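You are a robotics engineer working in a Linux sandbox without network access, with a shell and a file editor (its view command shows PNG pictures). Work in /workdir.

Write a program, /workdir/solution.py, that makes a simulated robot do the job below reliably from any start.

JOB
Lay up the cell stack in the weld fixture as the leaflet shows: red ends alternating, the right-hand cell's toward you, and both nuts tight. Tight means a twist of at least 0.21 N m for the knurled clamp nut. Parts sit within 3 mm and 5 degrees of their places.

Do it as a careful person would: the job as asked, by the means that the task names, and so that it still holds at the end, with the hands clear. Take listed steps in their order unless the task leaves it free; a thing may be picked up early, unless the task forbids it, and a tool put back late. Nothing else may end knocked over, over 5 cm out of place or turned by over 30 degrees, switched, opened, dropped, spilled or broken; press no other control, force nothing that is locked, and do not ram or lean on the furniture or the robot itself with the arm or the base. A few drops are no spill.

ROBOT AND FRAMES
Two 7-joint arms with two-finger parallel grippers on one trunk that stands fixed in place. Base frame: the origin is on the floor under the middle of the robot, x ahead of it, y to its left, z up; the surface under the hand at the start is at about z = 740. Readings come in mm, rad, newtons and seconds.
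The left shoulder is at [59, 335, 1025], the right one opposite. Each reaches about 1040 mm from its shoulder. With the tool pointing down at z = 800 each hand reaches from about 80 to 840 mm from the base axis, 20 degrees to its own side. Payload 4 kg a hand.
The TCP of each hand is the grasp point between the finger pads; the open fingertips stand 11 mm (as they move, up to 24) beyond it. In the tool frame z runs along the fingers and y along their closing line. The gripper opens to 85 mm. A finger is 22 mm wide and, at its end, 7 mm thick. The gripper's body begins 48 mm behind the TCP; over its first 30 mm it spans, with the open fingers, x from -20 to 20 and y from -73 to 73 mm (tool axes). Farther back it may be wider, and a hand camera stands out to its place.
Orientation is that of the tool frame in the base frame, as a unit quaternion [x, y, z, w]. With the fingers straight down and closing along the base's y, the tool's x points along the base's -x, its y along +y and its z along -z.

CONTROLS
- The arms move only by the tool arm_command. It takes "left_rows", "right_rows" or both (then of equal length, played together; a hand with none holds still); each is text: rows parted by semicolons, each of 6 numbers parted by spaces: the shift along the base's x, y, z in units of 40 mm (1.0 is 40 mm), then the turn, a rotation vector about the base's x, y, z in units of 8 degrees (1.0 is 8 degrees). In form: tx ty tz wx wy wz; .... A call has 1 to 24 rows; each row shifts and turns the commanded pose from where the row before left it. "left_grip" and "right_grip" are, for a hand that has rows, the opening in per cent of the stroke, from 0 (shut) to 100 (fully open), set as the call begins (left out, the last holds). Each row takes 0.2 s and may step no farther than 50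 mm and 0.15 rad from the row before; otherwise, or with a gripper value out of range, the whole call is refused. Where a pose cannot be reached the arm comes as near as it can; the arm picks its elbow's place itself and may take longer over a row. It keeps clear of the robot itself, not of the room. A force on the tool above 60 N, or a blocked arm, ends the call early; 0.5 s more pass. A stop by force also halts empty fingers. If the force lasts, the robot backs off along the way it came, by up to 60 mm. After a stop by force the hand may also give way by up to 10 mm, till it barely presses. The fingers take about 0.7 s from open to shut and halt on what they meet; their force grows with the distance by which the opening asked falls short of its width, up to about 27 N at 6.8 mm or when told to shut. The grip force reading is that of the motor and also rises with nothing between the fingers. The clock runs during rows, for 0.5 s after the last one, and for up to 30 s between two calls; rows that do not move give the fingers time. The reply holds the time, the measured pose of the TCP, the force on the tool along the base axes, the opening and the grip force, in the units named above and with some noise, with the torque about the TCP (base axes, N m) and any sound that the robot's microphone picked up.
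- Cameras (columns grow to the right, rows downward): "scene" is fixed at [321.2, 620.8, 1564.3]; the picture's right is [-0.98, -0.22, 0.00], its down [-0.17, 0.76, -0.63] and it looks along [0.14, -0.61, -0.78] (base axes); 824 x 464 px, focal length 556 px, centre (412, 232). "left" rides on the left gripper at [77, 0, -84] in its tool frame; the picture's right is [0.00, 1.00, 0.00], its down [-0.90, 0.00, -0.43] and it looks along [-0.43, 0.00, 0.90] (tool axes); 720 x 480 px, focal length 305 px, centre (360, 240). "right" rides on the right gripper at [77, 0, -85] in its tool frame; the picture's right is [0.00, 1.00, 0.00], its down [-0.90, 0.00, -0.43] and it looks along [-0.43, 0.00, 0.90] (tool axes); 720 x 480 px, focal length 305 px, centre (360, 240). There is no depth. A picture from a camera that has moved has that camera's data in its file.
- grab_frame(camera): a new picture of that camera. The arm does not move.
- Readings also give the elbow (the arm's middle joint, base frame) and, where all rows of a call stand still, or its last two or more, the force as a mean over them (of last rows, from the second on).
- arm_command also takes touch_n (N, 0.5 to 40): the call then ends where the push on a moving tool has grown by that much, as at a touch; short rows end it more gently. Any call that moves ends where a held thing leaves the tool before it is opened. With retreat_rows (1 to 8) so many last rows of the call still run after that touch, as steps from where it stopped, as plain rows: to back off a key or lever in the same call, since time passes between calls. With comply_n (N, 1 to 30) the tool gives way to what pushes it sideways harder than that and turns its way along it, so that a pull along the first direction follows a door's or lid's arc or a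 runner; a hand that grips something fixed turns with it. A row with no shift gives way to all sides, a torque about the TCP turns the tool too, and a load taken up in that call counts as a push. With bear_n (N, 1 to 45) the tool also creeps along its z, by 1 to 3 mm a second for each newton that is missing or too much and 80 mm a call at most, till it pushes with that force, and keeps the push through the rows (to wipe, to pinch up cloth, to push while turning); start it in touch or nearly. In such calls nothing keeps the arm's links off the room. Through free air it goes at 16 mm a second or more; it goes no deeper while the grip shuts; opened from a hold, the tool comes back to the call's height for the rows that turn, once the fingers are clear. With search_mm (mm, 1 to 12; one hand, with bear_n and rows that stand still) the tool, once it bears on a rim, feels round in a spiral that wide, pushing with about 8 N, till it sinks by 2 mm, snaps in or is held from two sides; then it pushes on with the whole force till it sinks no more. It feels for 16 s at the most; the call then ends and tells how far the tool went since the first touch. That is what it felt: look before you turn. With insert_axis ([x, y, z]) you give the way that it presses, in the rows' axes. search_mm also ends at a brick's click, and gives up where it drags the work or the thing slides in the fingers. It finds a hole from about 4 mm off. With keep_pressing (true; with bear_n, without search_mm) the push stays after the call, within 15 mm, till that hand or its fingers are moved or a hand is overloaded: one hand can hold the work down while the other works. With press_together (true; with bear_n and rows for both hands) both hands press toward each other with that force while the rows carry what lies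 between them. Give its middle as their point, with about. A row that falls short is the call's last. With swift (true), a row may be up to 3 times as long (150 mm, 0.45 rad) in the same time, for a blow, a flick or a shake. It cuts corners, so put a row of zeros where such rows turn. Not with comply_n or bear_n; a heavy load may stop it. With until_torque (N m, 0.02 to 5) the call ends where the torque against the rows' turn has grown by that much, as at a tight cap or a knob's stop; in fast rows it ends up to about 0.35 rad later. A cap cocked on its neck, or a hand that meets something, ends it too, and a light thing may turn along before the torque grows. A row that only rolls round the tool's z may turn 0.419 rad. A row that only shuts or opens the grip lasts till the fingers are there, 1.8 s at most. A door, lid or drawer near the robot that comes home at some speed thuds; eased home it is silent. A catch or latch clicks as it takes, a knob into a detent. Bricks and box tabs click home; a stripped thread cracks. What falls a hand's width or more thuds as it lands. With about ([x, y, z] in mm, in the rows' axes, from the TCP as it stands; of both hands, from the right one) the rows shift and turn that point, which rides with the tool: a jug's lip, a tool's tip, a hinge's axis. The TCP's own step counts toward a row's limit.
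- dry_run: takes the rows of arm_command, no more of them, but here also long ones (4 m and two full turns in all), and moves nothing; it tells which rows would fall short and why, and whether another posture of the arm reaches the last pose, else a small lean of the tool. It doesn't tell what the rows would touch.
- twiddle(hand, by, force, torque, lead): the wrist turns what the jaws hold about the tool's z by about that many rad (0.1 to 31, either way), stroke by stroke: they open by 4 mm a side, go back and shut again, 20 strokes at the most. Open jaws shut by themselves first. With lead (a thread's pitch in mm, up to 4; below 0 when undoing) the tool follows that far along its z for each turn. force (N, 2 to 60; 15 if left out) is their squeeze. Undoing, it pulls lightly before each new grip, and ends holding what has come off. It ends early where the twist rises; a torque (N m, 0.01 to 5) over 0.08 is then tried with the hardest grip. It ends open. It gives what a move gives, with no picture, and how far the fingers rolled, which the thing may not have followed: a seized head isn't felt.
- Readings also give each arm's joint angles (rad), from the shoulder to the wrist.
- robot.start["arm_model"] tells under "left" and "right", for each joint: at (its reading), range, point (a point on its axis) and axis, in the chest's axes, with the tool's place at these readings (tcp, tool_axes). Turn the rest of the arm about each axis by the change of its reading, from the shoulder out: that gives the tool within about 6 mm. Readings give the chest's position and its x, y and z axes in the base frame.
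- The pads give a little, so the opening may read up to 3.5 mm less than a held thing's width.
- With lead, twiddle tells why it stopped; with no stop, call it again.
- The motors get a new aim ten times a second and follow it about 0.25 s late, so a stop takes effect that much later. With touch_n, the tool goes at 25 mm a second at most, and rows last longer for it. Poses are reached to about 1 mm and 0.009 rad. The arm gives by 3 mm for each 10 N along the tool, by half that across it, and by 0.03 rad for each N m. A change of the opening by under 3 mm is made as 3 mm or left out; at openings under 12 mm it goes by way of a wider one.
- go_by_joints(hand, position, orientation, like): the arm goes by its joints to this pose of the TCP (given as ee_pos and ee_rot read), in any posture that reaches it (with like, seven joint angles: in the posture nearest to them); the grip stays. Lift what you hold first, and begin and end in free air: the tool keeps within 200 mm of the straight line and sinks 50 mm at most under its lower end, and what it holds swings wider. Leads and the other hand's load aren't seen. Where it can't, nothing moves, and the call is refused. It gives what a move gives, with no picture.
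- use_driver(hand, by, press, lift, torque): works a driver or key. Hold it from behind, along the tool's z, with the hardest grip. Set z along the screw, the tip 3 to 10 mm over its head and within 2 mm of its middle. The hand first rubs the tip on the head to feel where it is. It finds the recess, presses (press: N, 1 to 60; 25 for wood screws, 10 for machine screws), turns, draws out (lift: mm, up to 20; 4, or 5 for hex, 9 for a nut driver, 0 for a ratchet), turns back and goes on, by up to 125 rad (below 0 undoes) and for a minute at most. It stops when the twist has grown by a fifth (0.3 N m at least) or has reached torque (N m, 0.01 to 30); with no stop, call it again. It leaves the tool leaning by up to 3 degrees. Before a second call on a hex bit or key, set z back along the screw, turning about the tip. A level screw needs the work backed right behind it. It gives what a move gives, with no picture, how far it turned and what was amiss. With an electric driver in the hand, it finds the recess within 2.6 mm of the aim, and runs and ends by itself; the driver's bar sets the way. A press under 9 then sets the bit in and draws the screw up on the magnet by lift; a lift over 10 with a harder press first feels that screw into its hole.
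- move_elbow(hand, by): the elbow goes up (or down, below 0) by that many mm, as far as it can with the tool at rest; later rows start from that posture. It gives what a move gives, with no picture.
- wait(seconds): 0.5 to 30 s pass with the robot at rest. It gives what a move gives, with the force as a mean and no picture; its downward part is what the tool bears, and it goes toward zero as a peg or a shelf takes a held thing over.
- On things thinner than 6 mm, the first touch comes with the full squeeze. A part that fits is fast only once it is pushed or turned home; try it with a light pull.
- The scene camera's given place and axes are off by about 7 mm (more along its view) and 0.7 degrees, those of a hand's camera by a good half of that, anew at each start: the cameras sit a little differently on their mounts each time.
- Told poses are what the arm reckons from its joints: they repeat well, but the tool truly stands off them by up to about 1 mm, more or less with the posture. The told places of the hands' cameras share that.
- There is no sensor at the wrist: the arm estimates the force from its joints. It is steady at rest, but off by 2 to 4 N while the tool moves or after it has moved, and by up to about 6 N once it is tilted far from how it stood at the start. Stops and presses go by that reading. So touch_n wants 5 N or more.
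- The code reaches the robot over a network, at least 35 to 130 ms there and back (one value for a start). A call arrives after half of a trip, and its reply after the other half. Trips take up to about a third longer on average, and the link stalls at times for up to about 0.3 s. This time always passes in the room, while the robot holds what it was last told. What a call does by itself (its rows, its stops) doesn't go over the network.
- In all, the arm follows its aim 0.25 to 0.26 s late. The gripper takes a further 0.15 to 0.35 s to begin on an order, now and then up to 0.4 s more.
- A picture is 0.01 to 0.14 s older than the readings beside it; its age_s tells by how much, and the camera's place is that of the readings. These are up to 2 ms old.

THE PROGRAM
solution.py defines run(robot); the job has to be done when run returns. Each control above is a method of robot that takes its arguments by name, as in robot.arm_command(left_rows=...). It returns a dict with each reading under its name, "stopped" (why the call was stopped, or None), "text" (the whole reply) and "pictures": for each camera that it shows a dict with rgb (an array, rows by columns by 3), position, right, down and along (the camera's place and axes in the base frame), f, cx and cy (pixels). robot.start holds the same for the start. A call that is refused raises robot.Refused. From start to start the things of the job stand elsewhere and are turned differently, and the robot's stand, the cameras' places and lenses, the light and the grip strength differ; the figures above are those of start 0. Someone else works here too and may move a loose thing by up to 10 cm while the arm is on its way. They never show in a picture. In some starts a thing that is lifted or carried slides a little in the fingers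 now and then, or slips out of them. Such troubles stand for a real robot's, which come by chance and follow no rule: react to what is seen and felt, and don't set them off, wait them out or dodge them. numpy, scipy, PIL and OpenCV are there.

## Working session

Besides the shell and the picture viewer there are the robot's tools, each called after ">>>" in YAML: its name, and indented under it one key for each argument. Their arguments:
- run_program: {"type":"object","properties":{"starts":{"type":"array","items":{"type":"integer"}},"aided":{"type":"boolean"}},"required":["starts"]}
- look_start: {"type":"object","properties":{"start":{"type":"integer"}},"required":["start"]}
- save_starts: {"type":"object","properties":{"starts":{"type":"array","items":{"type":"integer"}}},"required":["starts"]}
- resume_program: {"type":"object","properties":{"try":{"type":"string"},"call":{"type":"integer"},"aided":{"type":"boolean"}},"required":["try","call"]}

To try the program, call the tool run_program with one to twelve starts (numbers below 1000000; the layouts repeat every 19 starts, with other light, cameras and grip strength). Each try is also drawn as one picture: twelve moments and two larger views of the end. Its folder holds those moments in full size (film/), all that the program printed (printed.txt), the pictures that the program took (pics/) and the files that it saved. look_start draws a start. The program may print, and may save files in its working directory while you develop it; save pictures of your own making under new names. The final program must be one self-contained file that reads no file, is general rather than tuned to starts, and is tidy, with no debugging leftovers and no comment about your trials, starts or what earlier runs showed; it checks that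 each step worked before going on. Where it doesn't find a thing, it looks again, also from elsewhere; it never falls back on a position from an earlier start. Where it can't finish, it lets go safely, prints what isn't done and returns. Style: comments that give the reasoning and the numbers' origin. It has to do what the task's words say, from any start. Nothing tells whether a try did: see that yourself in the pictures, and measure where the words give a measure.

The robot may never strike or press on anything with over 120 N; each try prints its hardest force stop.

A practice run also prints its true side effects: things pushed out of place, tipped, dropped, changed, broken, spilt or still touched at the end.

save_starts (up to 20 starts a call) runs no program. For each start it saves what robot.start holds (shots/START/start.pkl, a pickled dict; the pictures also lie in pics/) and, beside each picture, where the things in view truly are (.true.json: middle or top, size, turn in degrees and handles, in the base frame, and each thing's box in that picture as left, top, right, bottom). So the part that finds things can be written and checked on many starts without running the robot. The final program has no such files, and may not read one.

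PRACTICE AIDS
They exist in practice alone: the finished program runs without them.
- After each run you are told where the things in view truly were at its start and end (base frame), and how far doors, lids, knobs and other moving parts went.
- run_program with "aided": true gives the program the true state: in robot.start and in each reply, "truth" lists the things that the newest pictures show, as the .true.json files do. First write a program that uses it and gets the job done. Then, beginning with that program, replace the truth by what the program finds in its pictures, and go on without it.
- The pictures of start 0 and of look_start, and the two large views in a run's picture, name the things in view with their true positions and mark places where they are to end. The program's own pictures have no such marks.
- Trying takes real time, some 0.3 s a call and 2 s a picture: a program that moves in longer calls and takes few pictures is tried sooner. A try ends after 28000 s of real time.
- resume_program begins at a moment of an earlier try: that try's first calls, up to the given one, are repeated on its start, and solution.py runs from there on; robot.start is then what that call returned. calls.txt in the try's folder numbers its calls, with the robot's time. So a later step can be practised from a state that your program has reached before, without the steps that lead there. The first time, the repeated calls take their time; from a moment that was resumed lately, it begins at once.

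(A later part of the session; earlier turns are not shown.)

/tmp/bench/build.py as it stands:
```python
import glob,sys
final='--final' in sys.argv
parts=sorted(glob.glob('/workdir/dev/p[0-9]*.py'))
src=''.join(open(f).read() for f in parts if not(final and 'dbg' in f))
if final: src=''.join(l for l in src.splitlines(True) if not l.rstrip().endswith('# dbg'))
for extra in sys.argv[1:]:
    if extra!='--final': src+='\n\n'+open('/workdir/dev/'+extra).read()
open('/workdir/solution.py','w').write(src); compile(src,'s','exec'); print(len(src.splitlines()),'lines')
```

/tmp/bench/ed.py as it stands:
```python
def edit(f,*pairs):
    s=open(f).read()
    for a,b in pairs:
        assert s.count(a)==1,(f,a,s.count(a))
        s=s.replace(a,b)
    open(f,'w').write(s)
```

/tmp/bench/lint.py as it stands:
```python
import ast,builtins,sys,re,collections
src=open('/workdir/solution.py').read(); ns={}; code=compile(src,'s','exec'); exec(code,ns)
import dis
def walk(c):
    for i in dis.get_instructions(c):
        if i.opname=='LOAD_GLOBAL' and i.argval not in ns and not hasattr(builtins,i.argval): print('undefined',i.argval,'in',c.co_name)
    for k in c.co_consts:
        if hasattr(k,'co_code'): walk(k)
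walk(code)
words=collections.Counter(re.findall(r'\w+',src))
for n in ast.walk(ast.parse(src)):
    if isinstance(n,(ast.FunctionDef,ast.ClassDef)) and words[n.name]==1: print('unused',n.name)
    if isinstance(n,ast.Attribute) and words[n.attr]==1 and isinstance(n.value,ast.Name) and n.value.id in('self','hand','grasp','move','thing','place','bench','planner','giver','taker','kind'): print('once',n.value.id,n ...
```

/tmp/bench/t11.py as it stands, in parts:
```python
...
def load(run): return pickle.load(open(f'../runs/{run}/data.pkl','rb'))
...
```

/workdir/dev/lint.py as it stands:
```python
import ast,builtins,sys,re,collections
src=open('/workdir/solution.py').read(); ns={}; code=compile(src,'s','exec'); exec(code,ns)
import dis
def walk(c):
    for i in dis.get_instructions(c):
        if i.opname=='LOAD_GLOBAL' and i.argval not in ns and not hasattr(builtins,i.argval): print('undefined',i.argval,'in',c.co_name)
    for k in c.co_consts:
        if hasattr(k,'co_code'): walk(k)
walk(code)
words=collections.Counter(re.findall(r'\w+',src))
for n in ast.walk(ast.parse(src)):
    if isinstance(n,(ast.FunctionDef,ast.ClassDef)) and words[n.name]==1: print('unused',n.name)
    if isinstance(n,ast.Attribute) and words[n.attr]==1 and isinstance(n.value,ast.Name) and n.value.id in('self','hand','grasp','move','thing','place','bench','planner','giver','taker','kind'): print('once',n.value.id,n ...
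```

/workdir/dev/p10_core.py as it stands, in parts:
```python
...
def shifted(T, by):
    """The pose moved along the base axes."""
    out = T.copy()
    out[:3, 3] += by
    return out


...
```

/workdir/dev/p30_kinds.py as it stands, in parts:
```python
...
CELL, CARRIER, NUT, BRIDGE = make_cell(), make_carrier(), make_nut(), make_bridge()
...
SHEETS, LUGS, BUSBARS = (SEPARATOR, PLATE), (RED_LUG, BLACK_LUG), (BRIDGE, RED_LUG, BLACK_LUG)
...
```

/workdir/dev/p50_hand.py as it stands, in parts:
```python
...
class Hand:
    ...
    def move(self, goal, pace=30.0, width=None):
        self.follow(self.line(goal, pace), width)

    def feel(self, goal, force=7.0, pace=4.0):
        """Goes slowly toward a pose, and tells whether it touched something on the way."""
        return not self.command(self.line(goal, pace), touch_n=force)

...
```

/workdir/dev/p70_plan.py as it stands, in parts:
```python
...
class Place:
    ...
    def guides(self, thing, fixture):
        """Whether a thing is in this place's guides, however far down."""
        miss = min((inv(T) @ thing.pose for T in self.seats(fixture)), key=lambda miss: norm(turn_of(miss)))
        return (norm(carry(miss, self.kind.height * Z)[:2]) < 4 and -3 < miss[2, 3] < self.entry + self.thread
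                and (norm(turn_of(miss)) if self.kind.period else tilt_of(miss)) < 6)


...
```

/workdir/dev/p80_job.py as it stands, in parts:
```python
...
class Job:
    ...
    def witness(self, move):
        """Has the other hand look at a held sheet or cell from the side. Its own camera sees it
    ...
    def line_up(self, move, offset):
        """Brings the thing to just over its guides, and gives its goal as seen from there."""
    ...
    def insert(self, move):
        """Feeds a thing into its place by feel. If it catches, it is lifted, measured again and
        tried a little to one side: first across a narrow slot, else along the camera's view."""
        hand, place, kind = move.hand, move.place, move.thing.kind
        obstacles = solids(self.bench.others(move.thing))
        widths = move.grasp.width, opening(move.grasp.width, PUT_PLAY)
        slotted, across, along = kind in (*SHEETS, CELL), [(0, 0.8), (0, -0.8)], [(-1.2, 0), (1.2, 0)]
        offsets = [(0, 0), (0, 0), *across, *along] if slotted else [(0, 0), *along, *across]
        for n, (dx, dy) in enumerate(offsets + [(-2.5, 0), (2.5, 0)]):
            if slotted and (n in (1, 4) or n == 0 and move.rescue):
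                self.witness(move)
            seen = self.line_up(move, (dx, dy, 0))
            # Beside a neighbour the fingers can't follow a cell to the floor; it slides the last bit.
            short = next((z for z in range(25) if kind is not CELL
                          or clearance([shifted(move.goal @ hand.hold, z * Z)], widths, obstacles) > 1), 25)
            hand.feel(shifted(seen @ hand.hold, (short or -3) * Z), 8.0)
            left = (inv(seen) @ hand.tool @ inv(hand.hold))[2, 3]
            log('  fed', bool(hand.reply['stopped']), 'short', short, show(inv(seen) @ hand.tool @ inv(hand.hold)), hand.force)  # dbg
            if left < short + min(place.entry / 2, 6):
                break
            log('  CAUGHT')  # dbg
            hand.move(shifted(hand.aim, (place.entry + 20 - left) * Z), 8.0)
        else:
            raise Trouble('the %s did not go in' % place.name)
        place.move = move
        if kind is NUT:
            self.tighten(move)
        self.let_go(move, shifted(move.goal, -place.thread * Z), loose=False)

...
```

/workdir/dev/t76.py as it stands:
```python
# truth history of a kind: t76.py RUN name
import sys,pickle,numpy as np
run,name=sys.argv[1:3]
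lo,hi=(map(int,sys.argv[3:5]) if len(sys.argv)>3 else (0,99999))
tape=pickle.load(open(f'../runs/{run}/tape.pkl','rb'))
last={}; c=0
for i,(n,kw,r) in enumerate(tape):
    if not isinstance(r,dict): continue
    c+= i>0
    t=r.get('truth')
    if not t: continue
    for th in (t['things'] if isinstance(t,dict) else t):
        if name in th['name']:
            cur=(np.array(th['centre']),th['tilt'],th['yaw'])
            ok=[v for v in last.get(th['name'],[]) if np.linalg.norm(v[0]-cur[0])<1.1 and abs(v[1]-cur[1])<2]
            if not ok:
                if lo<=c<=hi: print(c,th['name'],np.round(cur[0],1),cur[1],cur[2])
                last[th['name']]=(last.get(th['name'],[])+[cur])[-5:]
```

```bash
cd /workdir/dev; cat > /tmp/e.py <<'E'
from ed import edit
edit('p80_job.py',
('''        """Feeds a thing into its place by feel. If it catches, it is lifted, measured again and
        tried a little to one side: first across a narrow slot, else along the camera's view."""
''','''        """Feeds a thing into its place by feel. If it catches, it is lifted, measured again and
        tried a little to one side, in steps that are less than the play of its guides."""
'''),
('''        slotted, across, along = kind in (*SHEETS, CELL), [(0, 0.8), (0, -0.8)], [(-1.2, 0), (1.2, 0)]
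        offsets = [(0, 0), (0, 0), *across, *along] if slotted else [(0, 0), *along, *across]
        for n, (dx, dy) in enumerate(offsets + [(-2.5, 0), (2.5, 0)]):
            if slotted and (n in (1, 4) or n == 0 and move.rescue):
                self.witness(move)
            seen = self.line_up(move, (dx, dy, 0))
''','''        slotted = kind in (*SHEETS, CELL)
        offsets = [(0, y, 0) for y in (0, 0, 0.8, -0.8)] + [(x, 0, 0) for x in (-1.4, 1.4, -2.8, 2.8)]
        for n in range(len(offsets)):
            if slotted and (n in (1, 4) or n == 0 and move.rescue):
                self.witness(move)
            seen = self.line_up(move, offsets.pop(0))
'''),
('''            hand.move(shifted(hand.aim, (place.entry + 20 - left) * Z), 8.0)
        else:
''','''            hand.move(shifted(hand.aim, (place.entry + 20 - left) * Z), 8.0)
            # Unless it has missed the mouth of a narrow slot, it is off along the camera's view.
            at_mouth = slotted and left > place.entry - 15
            offsets.sort(key=lambda offset: bool(offset[0]) == at_mouth)
        else:
'''))
E
PYTHONPATH=. python3 /tmp/e.py && python3 build.py && python3 lint.py; grep -h -B1 CAUGHT ../runs/029_start3[79]/log.txt ../runs/029_start4[01]/log.txt | grep fed | cut -c1-150; sed -n '/def insert/,/def twiddle/p' p80_job.py
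```

```text
2677 lines
unused run
unused restore
unused __getattr__
[332 609s]   fed True short 16 (-0.26 -0.48 41.41 | -0.06 -0.02 -0.12) [ 1.8 -1.1 -7.1]
[351 637s]   fed True short 16 (-0.51 -0.62 41.17 | -0.05 0.04 -0.01) [ 1.3  0.4 -8.9]
[361 648s]   fed True short 16 (-0.16 -0.82 42.13 | -0.24 -0.09 -0.08) [ 0.5 -0.1 -5.4]
[373 660s]   fed True short 16 (-0.29 0.45 40.90 | 0.01 0.21 -0.04) [ 1.   2.1 -6.6]
[392 688s]   fed True short 16 (-1.53 -0.22 41.58 | -0.05 0.47 -0.09) [ 1.8  0.5 -7.5]
[89 164s]   fed True short 0 (1.76 0.57 40.28 | 0.22 -0.66 0.18) [ 1.7 -2.2  0.7]
[252 385s]   fed True short 5 (0.16 0.50 40.49 | 0.11 0.25 0.28) [-2.2 -1.1 -5.8]
[301 450s]   fed True short 15 (-0.22 -0.08 41.16 | 0.31 -0.06 0.21) [-2.5  0.7 -6.2]
[223 355s]   fed True short 2 (-0.26 0.59 39.69 | 0.08 0.38 0.12) [-1.3  0.1 -6.7]
[290 464s]   fed True short 6 (0.67 0.01 40.95 | 0.08 -0.03 -0.23) [-1.7 -1.6 -7.6]
[340 564s]   fed True short 15 (0.40 1.11 41.10 | 0.38 -0.46 -0.06) [-0.3 -0.2 -8.5]
    def insert(self, move):
        """Feeds a thing into its place by feel. If it catches, it is lifted, measured again and
        tried a little to one side, in steps that are less than the play of its guides."""
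        hand, place, kind = move.hand, move.place, move.thing.kind
        obstacles = solids(self.bench.others(move.thing))
        widths = move.grasp.width, opening(move.grasp.width, PUT_PLAY)
        slotted = kind in (*SHEETS, CELL)
        offsets = [(0, y, 0) for y in (0, 0, 0.8, -0.8)] + [(x, 0, 0) for x in (-1.4, 1.4, -2.8, 2.8)]
        for n in range(len(offsets)):
            if slotted and (n in (1, 4) or n == 0 and move.rescue):
                self.witness(move)
            seen = self.line_up(move, offsets.pop(0))
            # Beside a neighbour the fingers can't follow a cell to the floor; it slides the last bit.
            short = next((z for z in range(25) if kind is not CELL
                          or clearance([shifted(move.goal @ hand.hold, z * Z)], widths, obstacles) > 1), 25)
            hand.feel(shifted(seen @ hand.hold, (short or -3) * Z), 8.0)
            left = (inv(seen) @ hand.tool @ inv(hand.hold))[2, 3]
            log('  fed', bool(hand.reply['stopped']), 'short', short, show(inv(seen) @ hand.tool @ inv(hand.hold)), hand.force)  # dbg
            if left < short + min(place.entry / 2, 6):
                break
            log('  CAUGHT')  # dbg
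            hand.move(shifted(hand.aim, (place.entry + 20 - left) * Z), 8.0)
            # Unless it has missed the mouth of a narrow slot, it is off along the camera's view.
            at_mouth = slotted and left > place.entry - 15
            offsets.sort(key=lambda offset: bool(offset[0]) == at_mouth)
        else:
            raise Trouble('the %s did not go in' % place.name)
        place.move = move
        if kind is NUT:
            self.tighten(move)
        self.let_go(move, shifted(move.goal, -place.thread * Z), loose=False)

    def twiddle(self, hand, by, torque):
```

```bash
cd /workdir/dev; cat > /tmp/e.py <<'E'
from ed import edit
edit('p80_job.py',
('''            # Unless it has missed the mouth of a narrow slot, it is off along the camera's view.
            at_mouth = slotted and left > place.entry - 15
            offsets.sort(key=lambda offset: bool(offset[0]) == at_mouth)
''','''            # Unless it has missed the mouth of a narrow slot, it is more likely off in x, the camera's depth.
            unlikely = 0 if slotted and left > place.entry - 15 else 1
            offsets.sort(key=lambda offset: offset[unlikely] != 0)
'''))
E
PYTHONPATH=. python3 /tmp/e.py && python3 build.py && python3 lint.py
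```

```text
2677 lines
unused run
unused restore
unused __getattr__
```

>>> run_program:
  starts: [103,111,128,130,131,139]
  aided: true

```text
start 103: the program ran to its end; ended at 1445 s after 641 calls; force stops 0; side effects: none; picture: runs/042_start103/film.png
truly, at the start (base frame, mm): prismatic cell middle [877.0, 253.0, 787.0], turned 88.0 degrees; prismatic cell middle [682.0, 234.0, 793.0], turned -90.0 degrees; prismatic cell middle [682.0, 176.0, 793.0], turned -90.0 degrees; prismatic cell middle [682.0, 118.0, 793.0], turned -90.0 degrees; pressure plate middle [692.0, -245.0, 788.0], turned -90.0 degrees; pressure plate middle [692.0, -405.0, 788.0], turned -90.0 degrees; insulating separator middle [692.0, -283.0, 786.0], turned -90.0 degrees; insulating separator middle [692.0, -326.0, 786.0], turned -90.0 degrees; insulating separator middle [692.0, -363.0, 786.0], turned -90.0 degrees; busbar carrier middle [501.0, -356.0, 753.0], turned 87.0 degrees; bridge busbar middle [486.0, 121.0, 750.0], turned 39.0 degrees; bridge busbar middle [768.0, 57.0, 750.0], turned -110.0 degrees; bridge busbar middle [489.0, -81.0, 750.0], turned -24.0 degrees; black pole lug middle [546.0, 97.0, 751.0], turned 38.0 degrees; red pole lug middle [427.0, 181.0, 751.0], turned -84.0 degrees; knurled clamp nut middle [476.0, 48.0, 748.0], turned -4.0 degrees
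truly, at the end (base frame, mm): prismatic cell middle [648.0, -19.0, 801.0], turned -90.0 degrees; prismatic cell middle [647.0, -50.0, 801.0], turned 90.0 degrees; prismatic cell middle [647.0, -111.0, 801.0], turned 90.0 degrees; prismatic cell middle [647.0, -80.0, 801.0], turned -90.0 degrees; pressure plate middle [647.0, -1.0, 796.0], turned -90.0 degrees; pressure plate middle [648.0, -128.0, 796.0], turned -90.0 degrees; insulating separator middle [648.0, -65.0, 794.0], turned -90.0 degrees; insulating separator middle [647.0, -34.0, 794.0], turned -90.0 degrees; insulating separator middle [647.0, -96.0, 794.0], turned -90.0 degrees; busbar carrier middle [647.0, -64.0, 858.0], turned -90.0 degrees; bridge busbar middle [702.0, -95.0, 859.0], turned 90.0 degrees; bridge busbar middle [703.0, -34.0, 859.0], turned 90.0 degrees; bridge busbar middle [592.0, -64.0, 859.0], turned -91.0 degrees; black pole lug middle [593.0, -18.0, 860.0], turned 91.0 degrees; red pole lug middle [592.0, -109.0, 860.0], turned -90.0 degrees; knurled clamp nut middle [647.0, 31.0, 862.0], turned -99.0 degrees
The stack is laid up and both nuts are tight.

start 111: the program ran to its end; ended at 1348 s after 656 calls; force stops 0; side effects: none; picture: runs/042_start111/film.png
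truly, at the start (base frame, mm): prismatic cell middle [582.0, 292.0, 793.0], turned -90.0 degrees; prismatic cell middle [582.0, 234.0, 793.0], turned -90.0 degrees; prismatic cell middle [582.0, 176.0, 793.0], turned -90.0 degrees; prismatic cell middle [582.0, 118.0, 793.0], turned -90.0 degrees; pressure plate middle [592.0, -245.0, 788.0], turned -90.0 degrees; pressure plate middle [592.0, -405.0, 788.0], turned -90.0 degrees; insulating separator middle [592.0, -284.0, 786.0], turned -90.0 degrees; insulating separator middle [592.0, -326.0, 786.0], turned -90.0 degrees; insulating separator middle [592.0, -364.0, 786.0], turned -90.0 degrees; busbar carrier middle [403.0, -344.0, 753.0], turned -92.0 degrees; bridge busbar middle [678.0, 349.0, 750.0], turned 119.0 degrees; bridge busbar middle [363.0, 132.0, 750.0], turned 75.0 degrees; bridge busbar middle [456.0, 318.0, 750.0], turned 104.0 degrees; black pole lug middle [707.0, -75.0, 751.0], turned 20.0 degrees; red pole lug middle [356.0, -153.0, 751.0], turned 103.0 degrees; knurled clamp nut middle [372.0, -29.0, 748.0], turned 78.0 degrees
truly, at the end (base frame, mm): prismatic cell middle [547.0, -19.0, 801.0], turned -90.0 degrees; prismatic cell middle [546.0, -80.0, 801.0], turned -90.0 degrees; prismatic cell middle [546.0, -111.0, 801.0], turned 90.0 degrees; prismatic cell middle [547.0, -50.0, 801.0], turned 90.0 degrees; pressure plate middle [548.0, -1.0, 796.0], turned -90.0 degrees; pressure plate middle [547.0, -128.0, 796.0], turned -90.0 degrees; insulating separator middle [546.0, -65.0, 794.0], turned -90.0 degrees; insulating separator middle [547.0, -35.0, 794.0], turned -90.0 degrees; insulating separator middle [547.0, -95.0, 794.0], turned -90.0 degrees; busbar carrier middle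 [547.0, -65.0, 858.0], turned -90.0 degrees; bridge busbar middle [492.0, -65.0, 859.0], turned 90.0 degrees; bridge busbar middle [603.0, -35.0, 859.0], turned 90.0 degrees; bridge busbar middle [603.0, -96.0, 859.0], turned 89.0 degrees; black pole lug middle [493.0, -19.0, 860.0], turned 90.0 degrees; red pole lug middle [493.0, -111.0, 860.0], turned 91.0 degrees; knurled clamp nut middle [547.0, 31.0, 862.0], turned -24.0 degrees
Trouble: the red lug did not go in
The stack is laid up and both nuts are tight.

start 128: the program ran to its end; ended at 1766 s after 690 calls; force stops 0; side effects: none; picture: runs/042_start128/film.png
truly, at the start (base frame, mm): prismatic cell middle [394.0, 267.0, 787.0], turned -91.0 degrees; prismatic cell middle [582.0, 234.0, 793.0], turned -90.0 degrees; prismatic cell middle [582.0, 176.0, 793.0], turned -90.0 degrees; prismatic cell middle [582.0, 118.0, 793.0], turned -90.0 degrees; pressure plate middle [592.0, -245.0, 788.0], turned -90.0 degrees; pressure plate middle [592.0, -405.0, 788.0], turned -90.0 degrees; insulating separator middle [592.0, -284.0, 786.0], turned -90.0 degrees; insulating separator middle [592.0, -326.0, 786.0], turned -90.0 degrees; insulating separator middle [592.0, -364.0, 786.0], turned -90.0 degrees; busbar carrier middle [416.0, -391.0, 753.0], turned -91.0 degrees; bridge busbar middle [348.0, 70.0, 750.0], turned -126.0 degrees; bridge busbar middle [702.0, 383.0, 750.0], turned 176.0 degrees; bridge busbar middle [419.0, 119.0, 750.0], turned 35.0 degrees; black pole lug middle [424.0, 215.0, 751.0], turned -22.0 degrees; red pole lug middle [404.0, -9.0, 751.0], turned -177.0 degrees; knurled clamp nut middle [381.0, -84.0, 748.0], turned 112.0 degrees
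truly, at the end (base frame, mm): prismatic cell middle [547.0, -20.0, 801.0], turned -90.0 degrees; prismatic cell middle [546.0, -80.0, 801.0], turned -90.0 degrees; prismatic cell middle [547.0, -111.0, 801.0], turned 90.0 degrees; prismatic cell middle [547.0, -50.0, 801.0], turned 90.0 degrees; pressure plate middle [548.0, -2.0, 796.0], turned -90.0 degrees; pressure plate middle [548.0, -128.0, 796.0], turned -90.0 degrees; insulating separator middle [547.0, -65.0, 794.0], turned -90.0 degrees; insulating separator middle [548.0, -35.0, 794.0], turned -90.0 degrees; insulating separator middle [547.0, -96.0, 794.0], turned -90.0 degrees; busbar carrier middle [547.0, -65.0, 858.0], turned -90.0 degrees; bridge busbar middle [602.0, -96.0, 859.0], turned -91.0 degrees; bridge busbar middle [492.0, -65.0, 859.0], turned 90.0 degrees; bridge busbar middle [603.0, -35.0, 859.0], turned 89.0 degrees; black pole lug middle [493.0, -19.0, 860.0], turned -88.0 degrees; red pole lug middle [492.0, -111.0, 860.0], turned 90.0 degrees; knurled clamp nut middle [547.0, -161.0, 862.0], turned 16.0 degrees
Trouble: the pressure plate slipped out of the fingers
Trouble: the busbar carrier is no longer where it was
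Trouble: the right arm fell short of its aim
The stack is laid up and both nuts are tight.

start 130: the program ran to its end; ended at 1292 s after 567 calls; force stops 0; side effects: none; picture: runs/042_start130/film.png
truly, at the start (base frame, mm): prismatic cell middle [582.0, 292.0, 793.0], turned -90.0 degrees; prismatic cell middle [582.0, 234.0, 793.0], turned -90.0 degrees; prismatic cell middle [582.0, 176.0, 793.0], turned -90.0 degrees; prismatic cell middle [582.0, 118.0, 793.0], turned -90.0 degrees; pressure plate middle [592.0, -245.0, 788.0], turned -90.0 degrees; pressure plate middle [592.0, -405.0, 788.0], turned -90.0 degrees; insulating separator middle [592.0, -284.0, 786.0], turned -90.0 degrees; insulating separator middle [592.0, -326.0, 786.0], turned -90.0 degrees; insulating separator middle [592.0, -364.0, 786.0], turned -90.0 degrees; busbar carrier middle [403.0, -344.0, 753.0], turned -92.0 degrees; bridge busbar middle [677.0, 350.0, 750.0], turned 119.0 degrees; bridge busbar middle [363.0, 132.0, 750.0], turned 75.0 degrees; bridge busbar middle [456.0, 319.0, 750.0], turned 104.0 degrees; black pole lug middle [707.0, -75.0, 751.0], turned 20.0 degrees; red pole lug middle [356.0, -153.0, 751.0], turned 103.0 degrees; knurled clamp nut middle [372.0, -29.0, 748.0], turned 78.0 degrees
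truly, at the end (base frame, mm): prismatic cell middle [546.0, -19.0, 801.0], turned -90.0 degrees; prismatic cell middle [548.0, -80.0, 801.0], turned -90.0 degrees; prismatic cell middle [546.0, -110.0, 801.0], turned 90.0 degrees; prismatic cell middle [547.0, -49.0, 801.0], turned 90.0 degrees; pressure plate middle [547.0, -1.0, 796.0], turned -90.0 degrees; pressure plate middle [547.0, -128.0, 796.0], turned -90.0 degrees; insulating separator middle [547.0, -64.0, 794.0], turned -90.0 degrees; insulating separator middle [547.0, -34.0, 794.0], turned -90.0 degrees; insulating separator middle [548.0, -95.0, 794.0], turned -90.0 degrees; busbar carrier middle [547.0, -64.0, 858.0], turned -90.0 degrees; bridge busbar middle [493.0, -64.0, 859.0], turned 90.0 degrees; bridge busbar middle [603.0, -34.0, 859.0], turned 90.0 degrees; bridge busbar middle [602.0, -95.0, 859.0], turned 90.0 degrees; black pole lug middle [493.0, -19.0, 860.0], turned 91.0 degrees; red pole lug middle [492.0, -110.0, 860.0], turned 90.0 degrees; knurled clamp nut middle [547.0, 31.0, 862.0], turned -23.0 degrees
Trouble: the bridge busbar is no longer where it was
The stack is laid up and both nuts are tight.

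start 131: the program ran to its end; ended at 1744 s after 765 calls; force stops 0; side effects: none; picture: runs/042_start131/film.png
truly, at the start (base frame, mm): prismatic cell middle [426.0, 279.0, 787.0], turned -64.0 degrees; prismatic cell middle [482.0, 134.0, 793.0], turned -90.0 degrees; prismatic cell middle [482.0, 76.0, 793.0], turned -90.0 degrees; prismatic cell middle [482.0, 18.0, 793.0], turned -90.0 degrees; pressure plate middle [492.0, -345.0, 788.0], turned -90.0 degrees; pressure plate middle [492.0, -505.0, 788.0], turned -90.0 degrees; insulating separator middle [492.0, -384.0, 786.0], turned -90.0 degrees; insulating separator middle [492.0, -426.0, 786.0], turned -90.0 degrees; insulating separator middle [492.0, -464.0, 786.0], turned -90.0 degrees; busbar carrier middle [289.0, -408.0, 753.0], turned -91.0 degrees; bridge busbar middle [299.0, 175.0, 750.0], turned -67.0 degrees; bridge busbar middle [249.0, 58.0, 750.0], turned 82.0 degrees; bridge busbar middle [343.0, 17.0, 750.0], turned 66.0 degrees; black pole lug middle [616.0, 66.0, 751.0], turned 14.0 degrees; red pole lug middle [599.0, -167.0, 751.0], turned 68.0 degrees; knurled clamp nut middle [287.0, -130.0, 748.0], turned -161.0 degrees
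truly, at the end (base frame, mm): prismatic cell middle [448.0, -119.0, 801.0], turned -90.0 degrees; prismatic cell middle [448.0, -181.0, 801.0], turned -90.0 degrees; prismatic cell middle [448.0, -211.0, 801.0], turned 90.0 degrees; prismatic cell middle [448.0, -149.0, 801.0], turned 90.0 degrees; pressure plate middle [447.0, -101.0, 796.0], turned -90.0 degrees; pressure plate middle [447.0, -229.0, 796.0], turned -90.0 degrees; insulating separator middle [448.0, -164.0, 794.0], turned -90.0 degrees; insulating separator middle [447.0, -134.0, 794.0], turned -90.0 degrees; insulating separator middle [447.0, -196.0, 794.0], turned -90.0 degrees; busbar carrier middle [447.0, -165.0, 858.0], turned -90.0 degrees; bridge busbar middle [393.0, -165.0, 859.0], turned -90.0 degrees; bridge busbar middle [503.0, -195.0, 859.0], turned 90.0 degrees; bridge busbar middle [503.0, -135.0, 859.0], turned 90.0 degrees; black pole lug middle [393.0, -120.0, 860.0], turned 89.0 degrees; red pole lug middle [392.0, -210.0, 860.0], turned 91.0 degrees; knurled clamp nut middle [447.0, -261.0, 862.0], turned 81.0 degrees
Trouble: the cell slipped out of the fingers
Trouble: the cell slipped out of the fingers
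The stack is laid up and both nuts are tight.

start 139: the program ran to its end; ended at 1534 s after 650 calls; force stops 0; side effects: none; picture: runs/042_start139/film.png
truly, at the start (base frame, mm): prismatic cell middle [632.0, 242.0, 793.0], turned -90.0 degrees; prismatic cell middle [632.0, 184.0, 793.0], turned -90.0 degrees; prismatic cell middle [632.0, 126.0, 793.0], turned -90.0 degrees; prismatic cell middle [632.0, 68.0, 793.0], turned -90.0 degrees; pressure plate middle [642.0, -295.0, 788.0], turned -90.0 degrees; pressure plate middle [642.0, -455.0, 788.0], turned -90.0 degrees; insulating separator middle [642.0, -334.0, 786.0], turned -90.0 degrees; insulating separator middle [642.0, -376.0, 786.0], turned -90.0 degrees; insulating separator middle [642.0, -414.0, 786.0], turned -90.0 degrees; busbar carrier middle [453.0, -431.0, 753.0], turned -85.0 degrees; bridge busbar middle [516.0, 317.0, 750.0], turned 21.0 degrees; bridge busbar middle [415.0, 47.0, 750.0], turned 80.0 degrees; bridge busbar middle [425.0, 140.0, 750.0], turned 54.0 degrees; black pole lug middle [489.0, 76.0, 751.0], turned -57.0 degrees; red pole lug middle [406.0, -56.0, 751.0], turned -80.0 degrees; knurled clamp nut middle [376.0, -131.0, 748.0], turned 74.0 degrees
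truly, at the end (base frame, mm): prismatic cell middle [596.0, -69.0, 801.0], turned -90.0 degrees; prismatic cell middle [597.0, -100.0, 801.0], turned 90.0 degrees; prismatic cell middle [596.0, -130.0, 801.0], turned -90.0 degrees; prismatic cell middle [598.0, -161.0, 801.0], turned 90.0 degrees; pressure plate middle [596.0, -51.0, 796.0], turned -90.0 degrees; pressure plate middle [597.0, -179.0, 796.0], turned -90.0 degrees; insulating separator middle [597.0, -115.0, 794.0], turned -90.0 degrees; insulating separator middle [597.0, -85.0, 794.0], turned -90.0 degrees; insulating separator middle [597.0, -145.0, 794.0], turned -90.0 degrees; busbar carrier middle [597.0, -114.0, 858.0], turned -90.0 degrees; bridge busbar middle [543.0, -115.0, 859.0], turned 90.0 degrees; bridge busbar middle [653.0, -83.0, 859.0], turned 90.0 degrees; bridge busbar middle [653.0, -144.0, 859.0], turned 90.0 degrees; black pole lug middle [543.0, -68.0, 860.0], turned -90.0 degrees; red pole lug middle [542.0, -159.0, 860.0], turned -90.0 degrees; knurled clamp nut middle [597.0, -19.0, 862.0], turned -16.0 degrees
Trouble: the clamp nut slipped out of the fingers
The stack is laid up and both nuts are tight.
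```

```bash
cd /workdir/dev; mkdir -p ../bak/k && cp p*.py ../bak/k/; grep -n "TROUBLE\|red lug" ../runs/042_start111/log.txt | cut -c1-220; a=$(grep "red lug  " ../runs/042_start111/log.txt | head -1 | tr -d '[' | cut -d' ' -f1); awk -F'[][ ]' -v a=$a '$2>=a && $2<=a+48' ../runs/042_start111/log.txt | grep -v "  new\|  seated\|  held" | cut -c1-170; python3 t76.py 042_start111 "red pole" $a $((a+130)) | cut -c1-100 | awk '$8<866 || NR<8'; grep -B6 -A12 "fell short" ../runs/042_start128/log.txt | cut -c1-220
```

```text
327:[518 1188s] red lug   right cost 2.6 place side [ 0  0 22  0  0  0] w 16 depth 14.7 lean 0 (354.53 -154.06 741.01 | -0.02 -0.03 12.96) -> (490.49 -111.27 848.80 | 0.00 0.00 -0.12)
443:[597 1263s] TROUBLE the red lug did not go in
448:[606 1276s] red lug   right cost 2.8 place side [  0   0  22   0   0 -60] w 16 depth 14.7 lean 0 (354.23 -154.39 741.00 | 0.02 -0.03 12.61) -> (490.49 -111.27 848.80 | 0.00 0.00 -0.12)
[518 1188s] red lug   right cost 2.6 place side [ 0  0 22  0  0  0] w 16 depth 14.7 lean 0 (354.53 -154.06 741.01 | -0.02 -0.03 12.96) -> (490.49 -111.27 848.80 | 0.00 0.
[520 1193s]   inspect True (-0.32 -0.30 0.00 | 0.01 -0.00 -0.32)
[523 1197s]   hover [0.72 0.68] 0.84 (-0.04 0.04 -0.02 | 0.03 -0.00 -0.03) (354.23 -154.39 741.00 | 0.02 -0.03 12.61)
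[526 1201s]   gripped 16.0 42.8 [ 1.6 -0.7  3.1] (-0.46 -0.30 -0.19 | 0.17 -0.30 0.10)
[531 1208s]   in hand (0.03 0.04 -0.03 | -0.01 -0.09 1.04) w 16.0
[531 1208s]   TRUTH gauge off [ 1.36  0.92 -0.73] tilt 1 mine 0.4
[533 1209s]   in hand (0.01 0.01 -0.04 | -0.01 -0.07 0.23) w 16.0
[533 1209s]   TRUTH gauge off [ 2.17  1.14 -1.41] tilt 0 mine 0.2
[533 1209s]   anchor 0.65 (0.36 -0.01 0.05 | -0.09 0.12 -0.35) miss (-0.03 0.14 17.45 | 0.28 -0.27 0.31)
[535 1210s]   in hand (-0.02 0.01 0.02 | -0.01 -0.04 -0.09) w 16.0
[535 1210s]   TRUTH gauge off [ 1.36  0.51 -1.05] tilt 1 mine 0.3
[535 1210s]   anchor 0.64 (0.32 -0.00 0.16 | -0.10 0.10 -0.31) miss (-0.24 -0.28 13.00 | 0.00 0.13 0.22)
[536 1212s]   fed True short 0 (-0.22 -0.48 5.90 | -0.04 0.11 -0.33) [ 2.  -1.4  2.2]
[536 1212s]   CAUGHT
[539 1214s]   in hand (0.06 -0.06 0.11 | -0.04 -0.03 5.26) w 16.0
[539 1214s]   TRUTH gauge off [ 1.59  1.32 -0.68] tilt 0 mine 0.3
[541 1216s]   in hand (-0.07 0.14 0.15 | 0.02 -0.04 -3.28) w 16.0
[541 1216s]   TRUTH gauge off [ 1.26  0.35 -1.18] tilt 0 mine 0.3
[541 1216s]   anchor 0.66 (0.45 0.04 0.17 | -0.09 0.10 -0.32) miss (-0.20 -0.07 17.10 | 0.16 -0.36 -2.45)
[543 1217s]   in hand (-0.13 0.03 0.16 | 0.01 -0.03 -1.20) w 16.0
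[543 1217s]   TRUTH gauge off [ 1.93  0.99 -1.13] tilt 0 mine 0.1
[543 1217s]   anchor 0.65 (0.27 -0.05 -0.13 | -0.11 0.10 -0.29) miss (0.25 0.36 12.36 | 0.01 -0.08 -1.61)
[544 1219s]   fed True short 0 (0.19 -0.31 6.25 | 0.08 -0.32 -0.25) [ 0.8 -1.6  2.5]
[544 1219s]   CAUGHT
[547 1221s]   in hand (-0.08 -0.03 0.09 | -0.01 -0.02 0.93) w 16.0
[547 1221s]   TRUTH gauge off [ 1.54  0.67 -0.76] tilt 1 mine 0.3
[549 1222s]   in hand (-0.08 0.04 0.09 | 0.01 -0.02 -1.66) w 16.0
[549 1222s]   TRUTH gauge off [ 1.71  1.04 -0.99] tilt 0 mine 0.2
[549 1222s]   anchor 0.65 (0.43 0.16 -0.08 | -0.12 0.10 -0.34) miss (-2.71 -0.92 17.17 | 0.22 0.06 -1.41)
[551 1224s]   in hand (-0.06 -0.02 0.10 | -0.00 -0.03 0.34) w 16.0
[551 1224s]   TRUTH gauge off [ 1.89  1.18 -1.63] tilt 1 mine 0.3
[551 1224s]   anchor 0.64 (0.60 -0.10 0.25 | -0.11 0.10 -0.29) miss (-0.99 0.11 12.48 | -0.19 -0.22 0.23)
[552 1225s]   fed True short 0 (0.55 -0.40 6.88 | -0.25 -0.26 0.27) [1.9 0.3 2.9]
[552 1225s]   CAUGHT
[555 1228s]   in hand (-0.04 -0.05 0.05 | -0.02 0.01 2.62) w 16.0
[555 1228s]   TRUTH gauge off [ 2.64  1.23 -1.23] tilt 0 mine 0.2
[557 1229s]   in hand (0.05 0.01 -0.05 | -0.01 -0.02 0.94) w 16.0
[557 1229s]   TRUTH gauge off [ 2.02  0.48 -1.47] tilt 0 mine 0.1
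[557 1229s]   anchor 0.65 (0.42 -0.11 0.11 | -0.09 0.11 -0.29) miss (1.01 0.86 16.47 | 0.16 0.01 1.33)
[559 1230s]   in hand (-0.06 0.06 0.08 | 0.02 -0.00 -2.21) w 16.0
[559 1230s]   TRUTH gauge off [ 2.34  1.56 -1.37] tilt 0 mine 0.1
[559 1230s]   anchor 0.65 (0.34 -0.18 -0.08 | -0.10 0.10 -0.31) miss (1.72 0.02 13.55 | 0.20 0.02 -2.39)
[560 1232s]   fed True short 0 (0.28 -0.22 6.24 | 0.18 -0.28 -0.87) [ 0.6 -2.2  2.3]
[560 1232s]   CAUGHT
[563 1235s]   in hand (-0.12 0.00 0.14 | 0.00 0.01 0.01) w 16.0
[563 1235s]   TRUTH gauge off [ 1.92  0.65 -1.76] tilt 1 mine 0.4
[565 1236s]   in hand (-0.02 0.03 0.04 | 0.02 -0.01 -1.97) w 16.0
[565 1236s]   TRUTH gauge off [ 1.91  1.12 -1.55] tilt 0 mine 0.2
[565 1236s]   anchor 0.65 (0.31 0.15 -0.01 | -0.11 0.10 -0.31) miss (-2.75 0.02 17.65 | 0.23 -0.28 -1.39)
527 red pole lug [ 356. -153.  782.] 0 103.0
528 red pole lug [ 356. -154.  900.] 0 103.0
529 red pole lug [ 492. -110.  900.] 1 90.0
530 red pole lug [ 492. -110.  884.] 1 90.0
532 red pole lug [ 493. -110.  876.] 0 89.0
534 red pole lug [ 493. -111.  872.] 1 89.0
536 red pole lug [ 493. -111.  865.] 0 105.0
552 red pole lug [ 492. -111.  865.] 1 105.0
560 red pole lug [ 495. -111.  865.] 0 103.0
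568 red pole lug [ 490. -111.  865.] 1 106.0
580 red pole lug [ 496. -111.  865.] 0 107.0
588 red pole lug [ 493. -110.  865.] 1 101.0
596 red pole lug [ 494. -111.  865.] 1 94.0
600 red pole lug [ 355. -153.  796.] 1 106.0
602 red pole lug [ 357. -154.  786.] 1 103.0
603 red pole lug [ 357. -154.  751.] 0 103.0
616 red pole lug [ 357. -154.  782.] 0 103.0
625 red pole lug [ 492. -111.  860.] 0 91.0
[510 1441s]   twiddle 0.3 8.029 None [ 544.55 -159.65  884.42    0.22   -0.05  -25.77]
[512 1462s]    !! twiddle the twist at the wrist rose to the torque asked for []
[512 1462s]   twiddle 0.3 0.035 the twist at the wrist rose to the torque asked for [ 546.25 -160.15  883.32    0.03    0.58 -208.71]
[514 1536s]    !! twiddle the grip shut on nothing []
[514 1536s]   twiddle 0.3 10.123 the grip shut on nothing [ 536.95 -134.95  877.52    0.57    0.4   -91.13]
[515 1537s]   SHORT right [ 546.31 -160.65  884.02   -0.      0.    -91.13] (23.21 -9.73 6.10 | 1.21 1.70 -1.44) [ 44.    41.6   40.39  86.97 -30.88  63.6   94.19]
[515 1537s] TROUBLE the right arm fell short of its aim
[516 1538s]   SHORT right [ 537.05 -137.25  914.41    1.7     1.22  -89.68] (-24.06 8.83 -6.92 | -1.25 -1.67 1.48) [ 43.49  38.5   42.63  84.22 -26.99  67.9   91.9 ]
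[519 1540s]   seated [0.56 0.7 ] 0.63 (0.06 -0.29 0.60 | -0.05 0.01 -0.00) [0.63 0.63 0.63 0.23]
[523 1545s]   seated [0.72 0.72] 0.72 (-0.28 0.18 -0.02 | -0.03 0.04 -0.00) [0.72 0.72 0.72 0.72]
[524 1545s] far left bridge   right cost 3.4 place side [  0   0  20   0   0 180] w 16 depth 12.5 lean 0 (418.21 119.69 738.20 | -0.20 0.09 124.74) -> (601.27 -34.30 848.80 | 0.00 0.00 -179.98)
[526 1550s]   inspect True (0.13 0.91 0.01 | 0.05 0.00 0.33)
[529 1554s]   hover [0.59 0.47] 1.0 (-0.49 -0.22 0.19 | 0.08 0.00 -0.00) (417.84 119.00 738.40 | -0.07 0.09 125.07)
[532 1558s]   gripped 15.9 24.0 [-0.6  2.3 -0.6] (0.32 0.79 -0.46 | -0.18 0.10 -0.32)
[537 1565s]   held ['0.68', '-0.39', '-0.40', '0.10'] (-0.09 -0.06 -5.58 | -0.01 0.08 0.01)
[537 1565s]   in hand (-0.07 -0.09 0.48 | -0.01 0.07 -0.02) w 15.9
[537 1565s]   TRUTH gauge off [1.2  0.53 1.01] tilt 0 mine 0.2
[539 1566s]   held ['0.73', '0.65', '0.65', '0.08'] (-0.31 0.03 0.49 | 0.00 0.26 -0.00)
[539 1566s]   in hand (-0.21 0.02 0.33 | 0.00 0.06 -0.00) w 15.9
```

```bash
cd /workdir/dev; grep -h "twiddle\|nut  " ../runs/042_start128/log.txt | grep -v '!!' | cut -c1-200; python3 - <<'E'
import pickle,numpy as np
tape=pickle.load(open('../runs/042_start128/tape.pkl','rb'))
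for i in range(506,517):
    n,kw,r=tape[i]
    if n=='twiddle': print(i,kw,'\n',r['text'][:900],'\n')
E
python3 t76.py 042_start128 nut 480 530; grep -h "  twiddle" ../runs/04[02]_start*/log.txt | grep -v '!!' | awk '{print $4, ($6=="None"?"none":$7)}' | sort | uniq -c; ls ../runs/042_start128; cat ../runs/042_start128/printed.txt | tail -5
```

```text
[431 753s] left nut   right cost 2.2 place side [   0    0   16    0    0 -120] w 30 depth 11.5 lean 0 (379.92 -193.19 739.57 | -0.08 0.06 -0.00) -> (546.25 31.35 865.00 | 0.00 0.00 0.02)
[450 842s]   twiddle 0.3 16.057 None [546.5   31.87 887.3    0.23  -0.65  39.52]
[452 902s]   twiddle 0.3 12.566 None [546.5   31.67 881.3    0.44  -0.21  39.26]
[454 968s]   twiddle 0.3 10.559 the twist at the wrist rose to the torque asked for [ 546.7    31.97  882.7    -0.3     0.42 -161.58]
[456 981s]   twiddle 0.3 0.035 the twist at the wrist rose to the torque asked for [ 545.7    31.47  884.1     0.1     0.13 -165.75]
[458 991s]   twiddle 0.45 1.501 None [ 546.6    31.27  883.9    -0.16   -0.03 -251.61]
[466 1001s] right nut   right cost 2.6 place side [  0   0  16   0   0 -30] w 30 depth 11.5 lean 0 (379.88 -83.63 739.88 | -0.01 0.04 -0.00) -> (546.31 -160.65 865.00 | 0.00 0.00 -89.98)
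[487 1092s]   twiddle 0.3 16.755 None [ 545.89 -160.61  886.88    0.     -1.15    0.  ]
[489 1153s]   twiddle 0.3 12.566 None [ 546.39 -160.81  883.18    0.23   -0.57    0.23]
[491 1208s]   twiddle 0.3 7.278 the twist at the wrist rose to the torque asked for [ 546.49 -160.91  883.18   -0.05    0.16 -237.49]
[493 1221s]   twiddle 0.3 0.035 the twist at the wrist rose to the torque asked for [ 546.69 -161.41  884.28    0.06    0.1  -247.16]
[495 1231s]   twiddle 0.45 1.501 None [ 546.39 -160.61  884.18    0.05   -0.22   26.93]
[506 1313s]   twiddle 0.3 6.213 None [ 546.45 -160.15  884.12    0.34   -0.24 -137.69]
[508 1378s]   twiddle 0.3 6.056 None [ 546.25 -160.45  884.32   -0.33    0.61 -142.66]
[510 1441s]   twiddle 0.3 8.029 None [ 544.55 -159.65  884.42    0.22   -0.05  -25.77]
[512 1462s]   twiddle 0.3 0.035 the twist at the wrist rose to the torque asked for [ 546.25 -160.15  883.32    0.03    0.58 -208.71]
[514 1536s]   twiddle 0.3 10.123 the grip shut on nothing [ 536.95 -134.95  877.52    0.57    0.4   -91.13]
506 {'hand': 'right', 'by': 31, 'force': 20, 'torque': 0.3, 'lead': 1.25} 
 t: 1313.1
left_ee_pos: [451.4, 478.0, 1081.4]
left_ee_rot: [0.708, -0.707, 0.001, 0.001]
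left_wrist_force: [0.0, -1.8, -0.7]
left_mean force: [-0.02, -1.45, -0.64]
left_ft_torque: [0.3, -0.03, 0.13]
left_width: 85.2
left_finger_force: 0.1
left_joint angles: [-0.864, 0.332, -0.71, 1.426, 0.213, 1.461, 1.728]
left_elbow: [141.0, 436.2, 1424.1]
right_ee_pos: [547.2, -160.7, 884.4]
right_ee_rot: [0.933, 0.361, 0.003, -0.002]
right_wrist_force: [-0.1, 2.2, -1.0]
right_mean force: [-0.48, 2.28, -1.24]
right_ft_torque: [-0.2, -0.07, 0.09]
right_width: 45.6
right_finger_force: 0.0
right_joint angles: [0.344, 0.634, 0.026, 1.508, -0.024, 0.995, 0.428]
right_elbow: [297.0, -251.1, 1364.2]
chest position: [0.0, 0.1, 1024.8]
chest axes: [[1.0, 0.0, 0.0], [0.0, 1.0, 0.0], [0.0, 0.0, 1.0]]
fingers rolled: 6.213
strokes: 9 

508 {'hand': 'right', 'by': 31, 'force': 20, 'torque': 0.3, 'lead': 1.25} 
 t: 1377.5
left_ee_pos: [451.5, 478.0, 1081.4]
left_ee_rot: [0.708, -0.707, 0.001, 0.001]
left_wrist_force: [-1.0, -0.1, 0.8]
left_mean force: [-1.15, -0.1, 0.75]
left_ft_torque: [-0.05, -0.02, 0.18]
left_width: 85.2
left_finger_force: 0.0
left_joint angles: [-0.864, 0.332, -0.709, 1.426, 0.213, 1.461, 1.728]
left_elbow: [141.0, 436.2, 1424.1]
right_ee_pos: [547.0, -161.0, 884.6]
right_ee_rot: [0.947, 0.32, -0.006, 0.001]
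right_wrist_force: [-0.4, 0.3, -1.2]
right_mean force: [-0.43, 0.4, -1.3]
right_ft_torque: [-0.11, -0.14, 0.05]
right_width: 44.4
right_finger_force: 0.1
right_joint angles: [0.29, 0.648, -0.07, 1.484, 0.051, 1.023, 0.278]
right_elbow: [305.0, -262.9, 1361.0]
chest position: [0.0, 0.1, 1024.8]
chest axes: [[1.0, 0.0, 0.0], [0.0, 1.0, 0.0], [0.0, 0.0, 1.0]]
fingers rolled: 6.056
strokes: 9 

510 {'hand': 'right', 'by': 31, 'force': 20, 'torque': 0.3, 'lead': 1.25} 
 t: 1440.7
left_ee_pos: [451.4, 478.0, 1081.4]
left_ee_rot: [0.708, -0.707, 0.001, 0.001]
left_wrist_force: [-0.6, 0.2, 0.1]
left_mean force: [-0.54, 0.36, 0.11]
left_ft_torque: [-0.01, -0.03, 0.21]
left_width: 85.2
left_finger_force: 0.1
left_joint angles: [-0.864, 0.332, -0.709, 1.426, 0.213, 1.461, 1.728]
left_elbow: [141.0, 436.2, 1424.1]
right_ee_pos: [545.3, -160.2, 884.7]
right_ee_rot: [0.223, 0.975, 0.002, 0.0]
right_wrist_force: [-0.1, 0.6, -1.1]
right_mean force: [-0.06, 0.74, -0.83]
right_ft_torque: [-0.06, -0.13, 0.08]
right_width: 44.4
right_finger_force: 0.1
right_joint angles: [1.023, 1.159, 1.6, 1.539, -1.164, 1.611, -3.061]
right_elbow: [272.1, -5.0, 1187.1]
chest position: [0.0, 0.1, 1024.8]
chest axes: [[1.0, 0.0, 0.0], [0.0, 1.0, 0.0], [0.0, 0.0, 1.0]]
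fingers rolled: 8.029
strokes: 9 

512 {'hand': 'right', 'by': 31, 'force': 20, 'torque': 0.3, 'lead': 1.25} 
 t: 1462.5
left_ee_pos: [451.4, 478.0, 1081.4]
left_ee_rot: [0.708, -0.707, 0.001, 0.001]
left_wrist_force: [-0.1, -0.7, 1.5]
left_mean force: [-0.21, -0.64, 1.52]
left_ft_torque: [0.16, -0.07, 0.16]
left_width: 85.2
left_finger_force: 0.0
left_joint angles: [-0.864, 0.332, -0.709, 1.426, 0.213, 1.461, 1.728]
left_elbow: [141.0, 436.2, 1424.1]
right_ee_pos: [547.0, -160.7, 883.6]
right_ee_rot: [0.969, -0.248, -0.005, 0.001]
right_wrist_force: [-0.9, 2.8, 0.3]
right_mean force: [-1.04, 2.88, 0.3]
right_ft_torque: [-0.41, -0.18, 0.01]
right_width: 44.4
right_finger_force: 0.0
right_joint angles: [0.845, 0.787, 0.922, 1.513, -0.656, 1.183, -0.305]
right_elbow: [266.0, -109.9, 1318.1]
chest position: [0.0, 0.1, 1024.8]
chest axes: [[1.0, 0.0, 0.0], [0.0, 1.0, 0.0], [0.0, 0.0, 1.0]]
fingers rolled: 0.035
strokes: 2
stopped: the twist at the wrist rose to the torque asked for 

514 {'hand': 'right', 'by': 31, 'force': 20, 'torque': 0.3, 'lead': 1.25} 
 t: 1535.6
left_ee_pos: [451.5, 477.9, 1081.6]
left_ee_rot: [0.708, -0.707, 0.001, 0.001]
left_wrist_force: [-0.6, 0.4, -0.1]
left_mean force: [-0.58, 0.33, -0.07]
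left_ft_torque: [-0.02, -0.14, 0.0]
left_width: 85.2
left_finger_force: 0.1
left_joint angles: [-0.862, 0.332, -0.707, 1.426, 0.211, 1.461, 1.728]
left_elbow: [140.9, 435.2, 1424.0]
right_ee_pos: [537.7, -135.5, 877.8]
right_ee_rot: [0.714, 0.7, 0.001, -0.006]
right_wrist_force: [-0.2, 1.0, -1.0]
right_mean force: [-0.39, 1.23, -0.89]
right_ft_torque: [-0.16, -0.23, 0.09]
right_width: 0.0
right_finger_force: 19.4
right_joint angles: [0.803, 0.731, 0.731, 1.524, -0.536, 1.098, 1.604]
right_elbow: [261.9, -130.9, 1335.0]
chest position: [0.0, 0.1, 1024.8]
chest axes: [[1.0, 0.0, 0.0], [0.0, 1.0, 0.0], [0.0, 0.0, 1.0]]
fingers rolled: 10.123
strokes: 6
stopped: the grip shut on nothing 

480 knurled clamp nut [ 547. -162.  887.] 1 23.0
482 knurled clamp nut [ 547. -161.  884.] 1 22.0
484 knurled clamp nut [ 547. -162.  881.] 0 23.0
486 knurled clamp nut [ 547. -161.  869.] 0 20.0
487 knurled clamp nut [ 547. -161.  866.] 0 135.0
489 knurled clamp nut [ 547. -161.  864.] 0 136.0
491 knurled clamp nut [ 547. -161.  862.] 0 48.0
      1 0.3 grip
     52 0.3 none
      1 0.3 turns
     54 0.3 twist
     17 0.45 none
     10 0.45 twist
calls.txt
film
film.png
fits.pkl
log.txt
notes.pkl
pics
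printed.txt
snaps.pkl
solution.py
tape.pkl
Trouble: the pressure plate slipped out of the fingers
Trouble: the busbar carrier is no longer where it was
Trouble: the right arm fell short of its aim
The stack is laid up and both nuts are tight.
```

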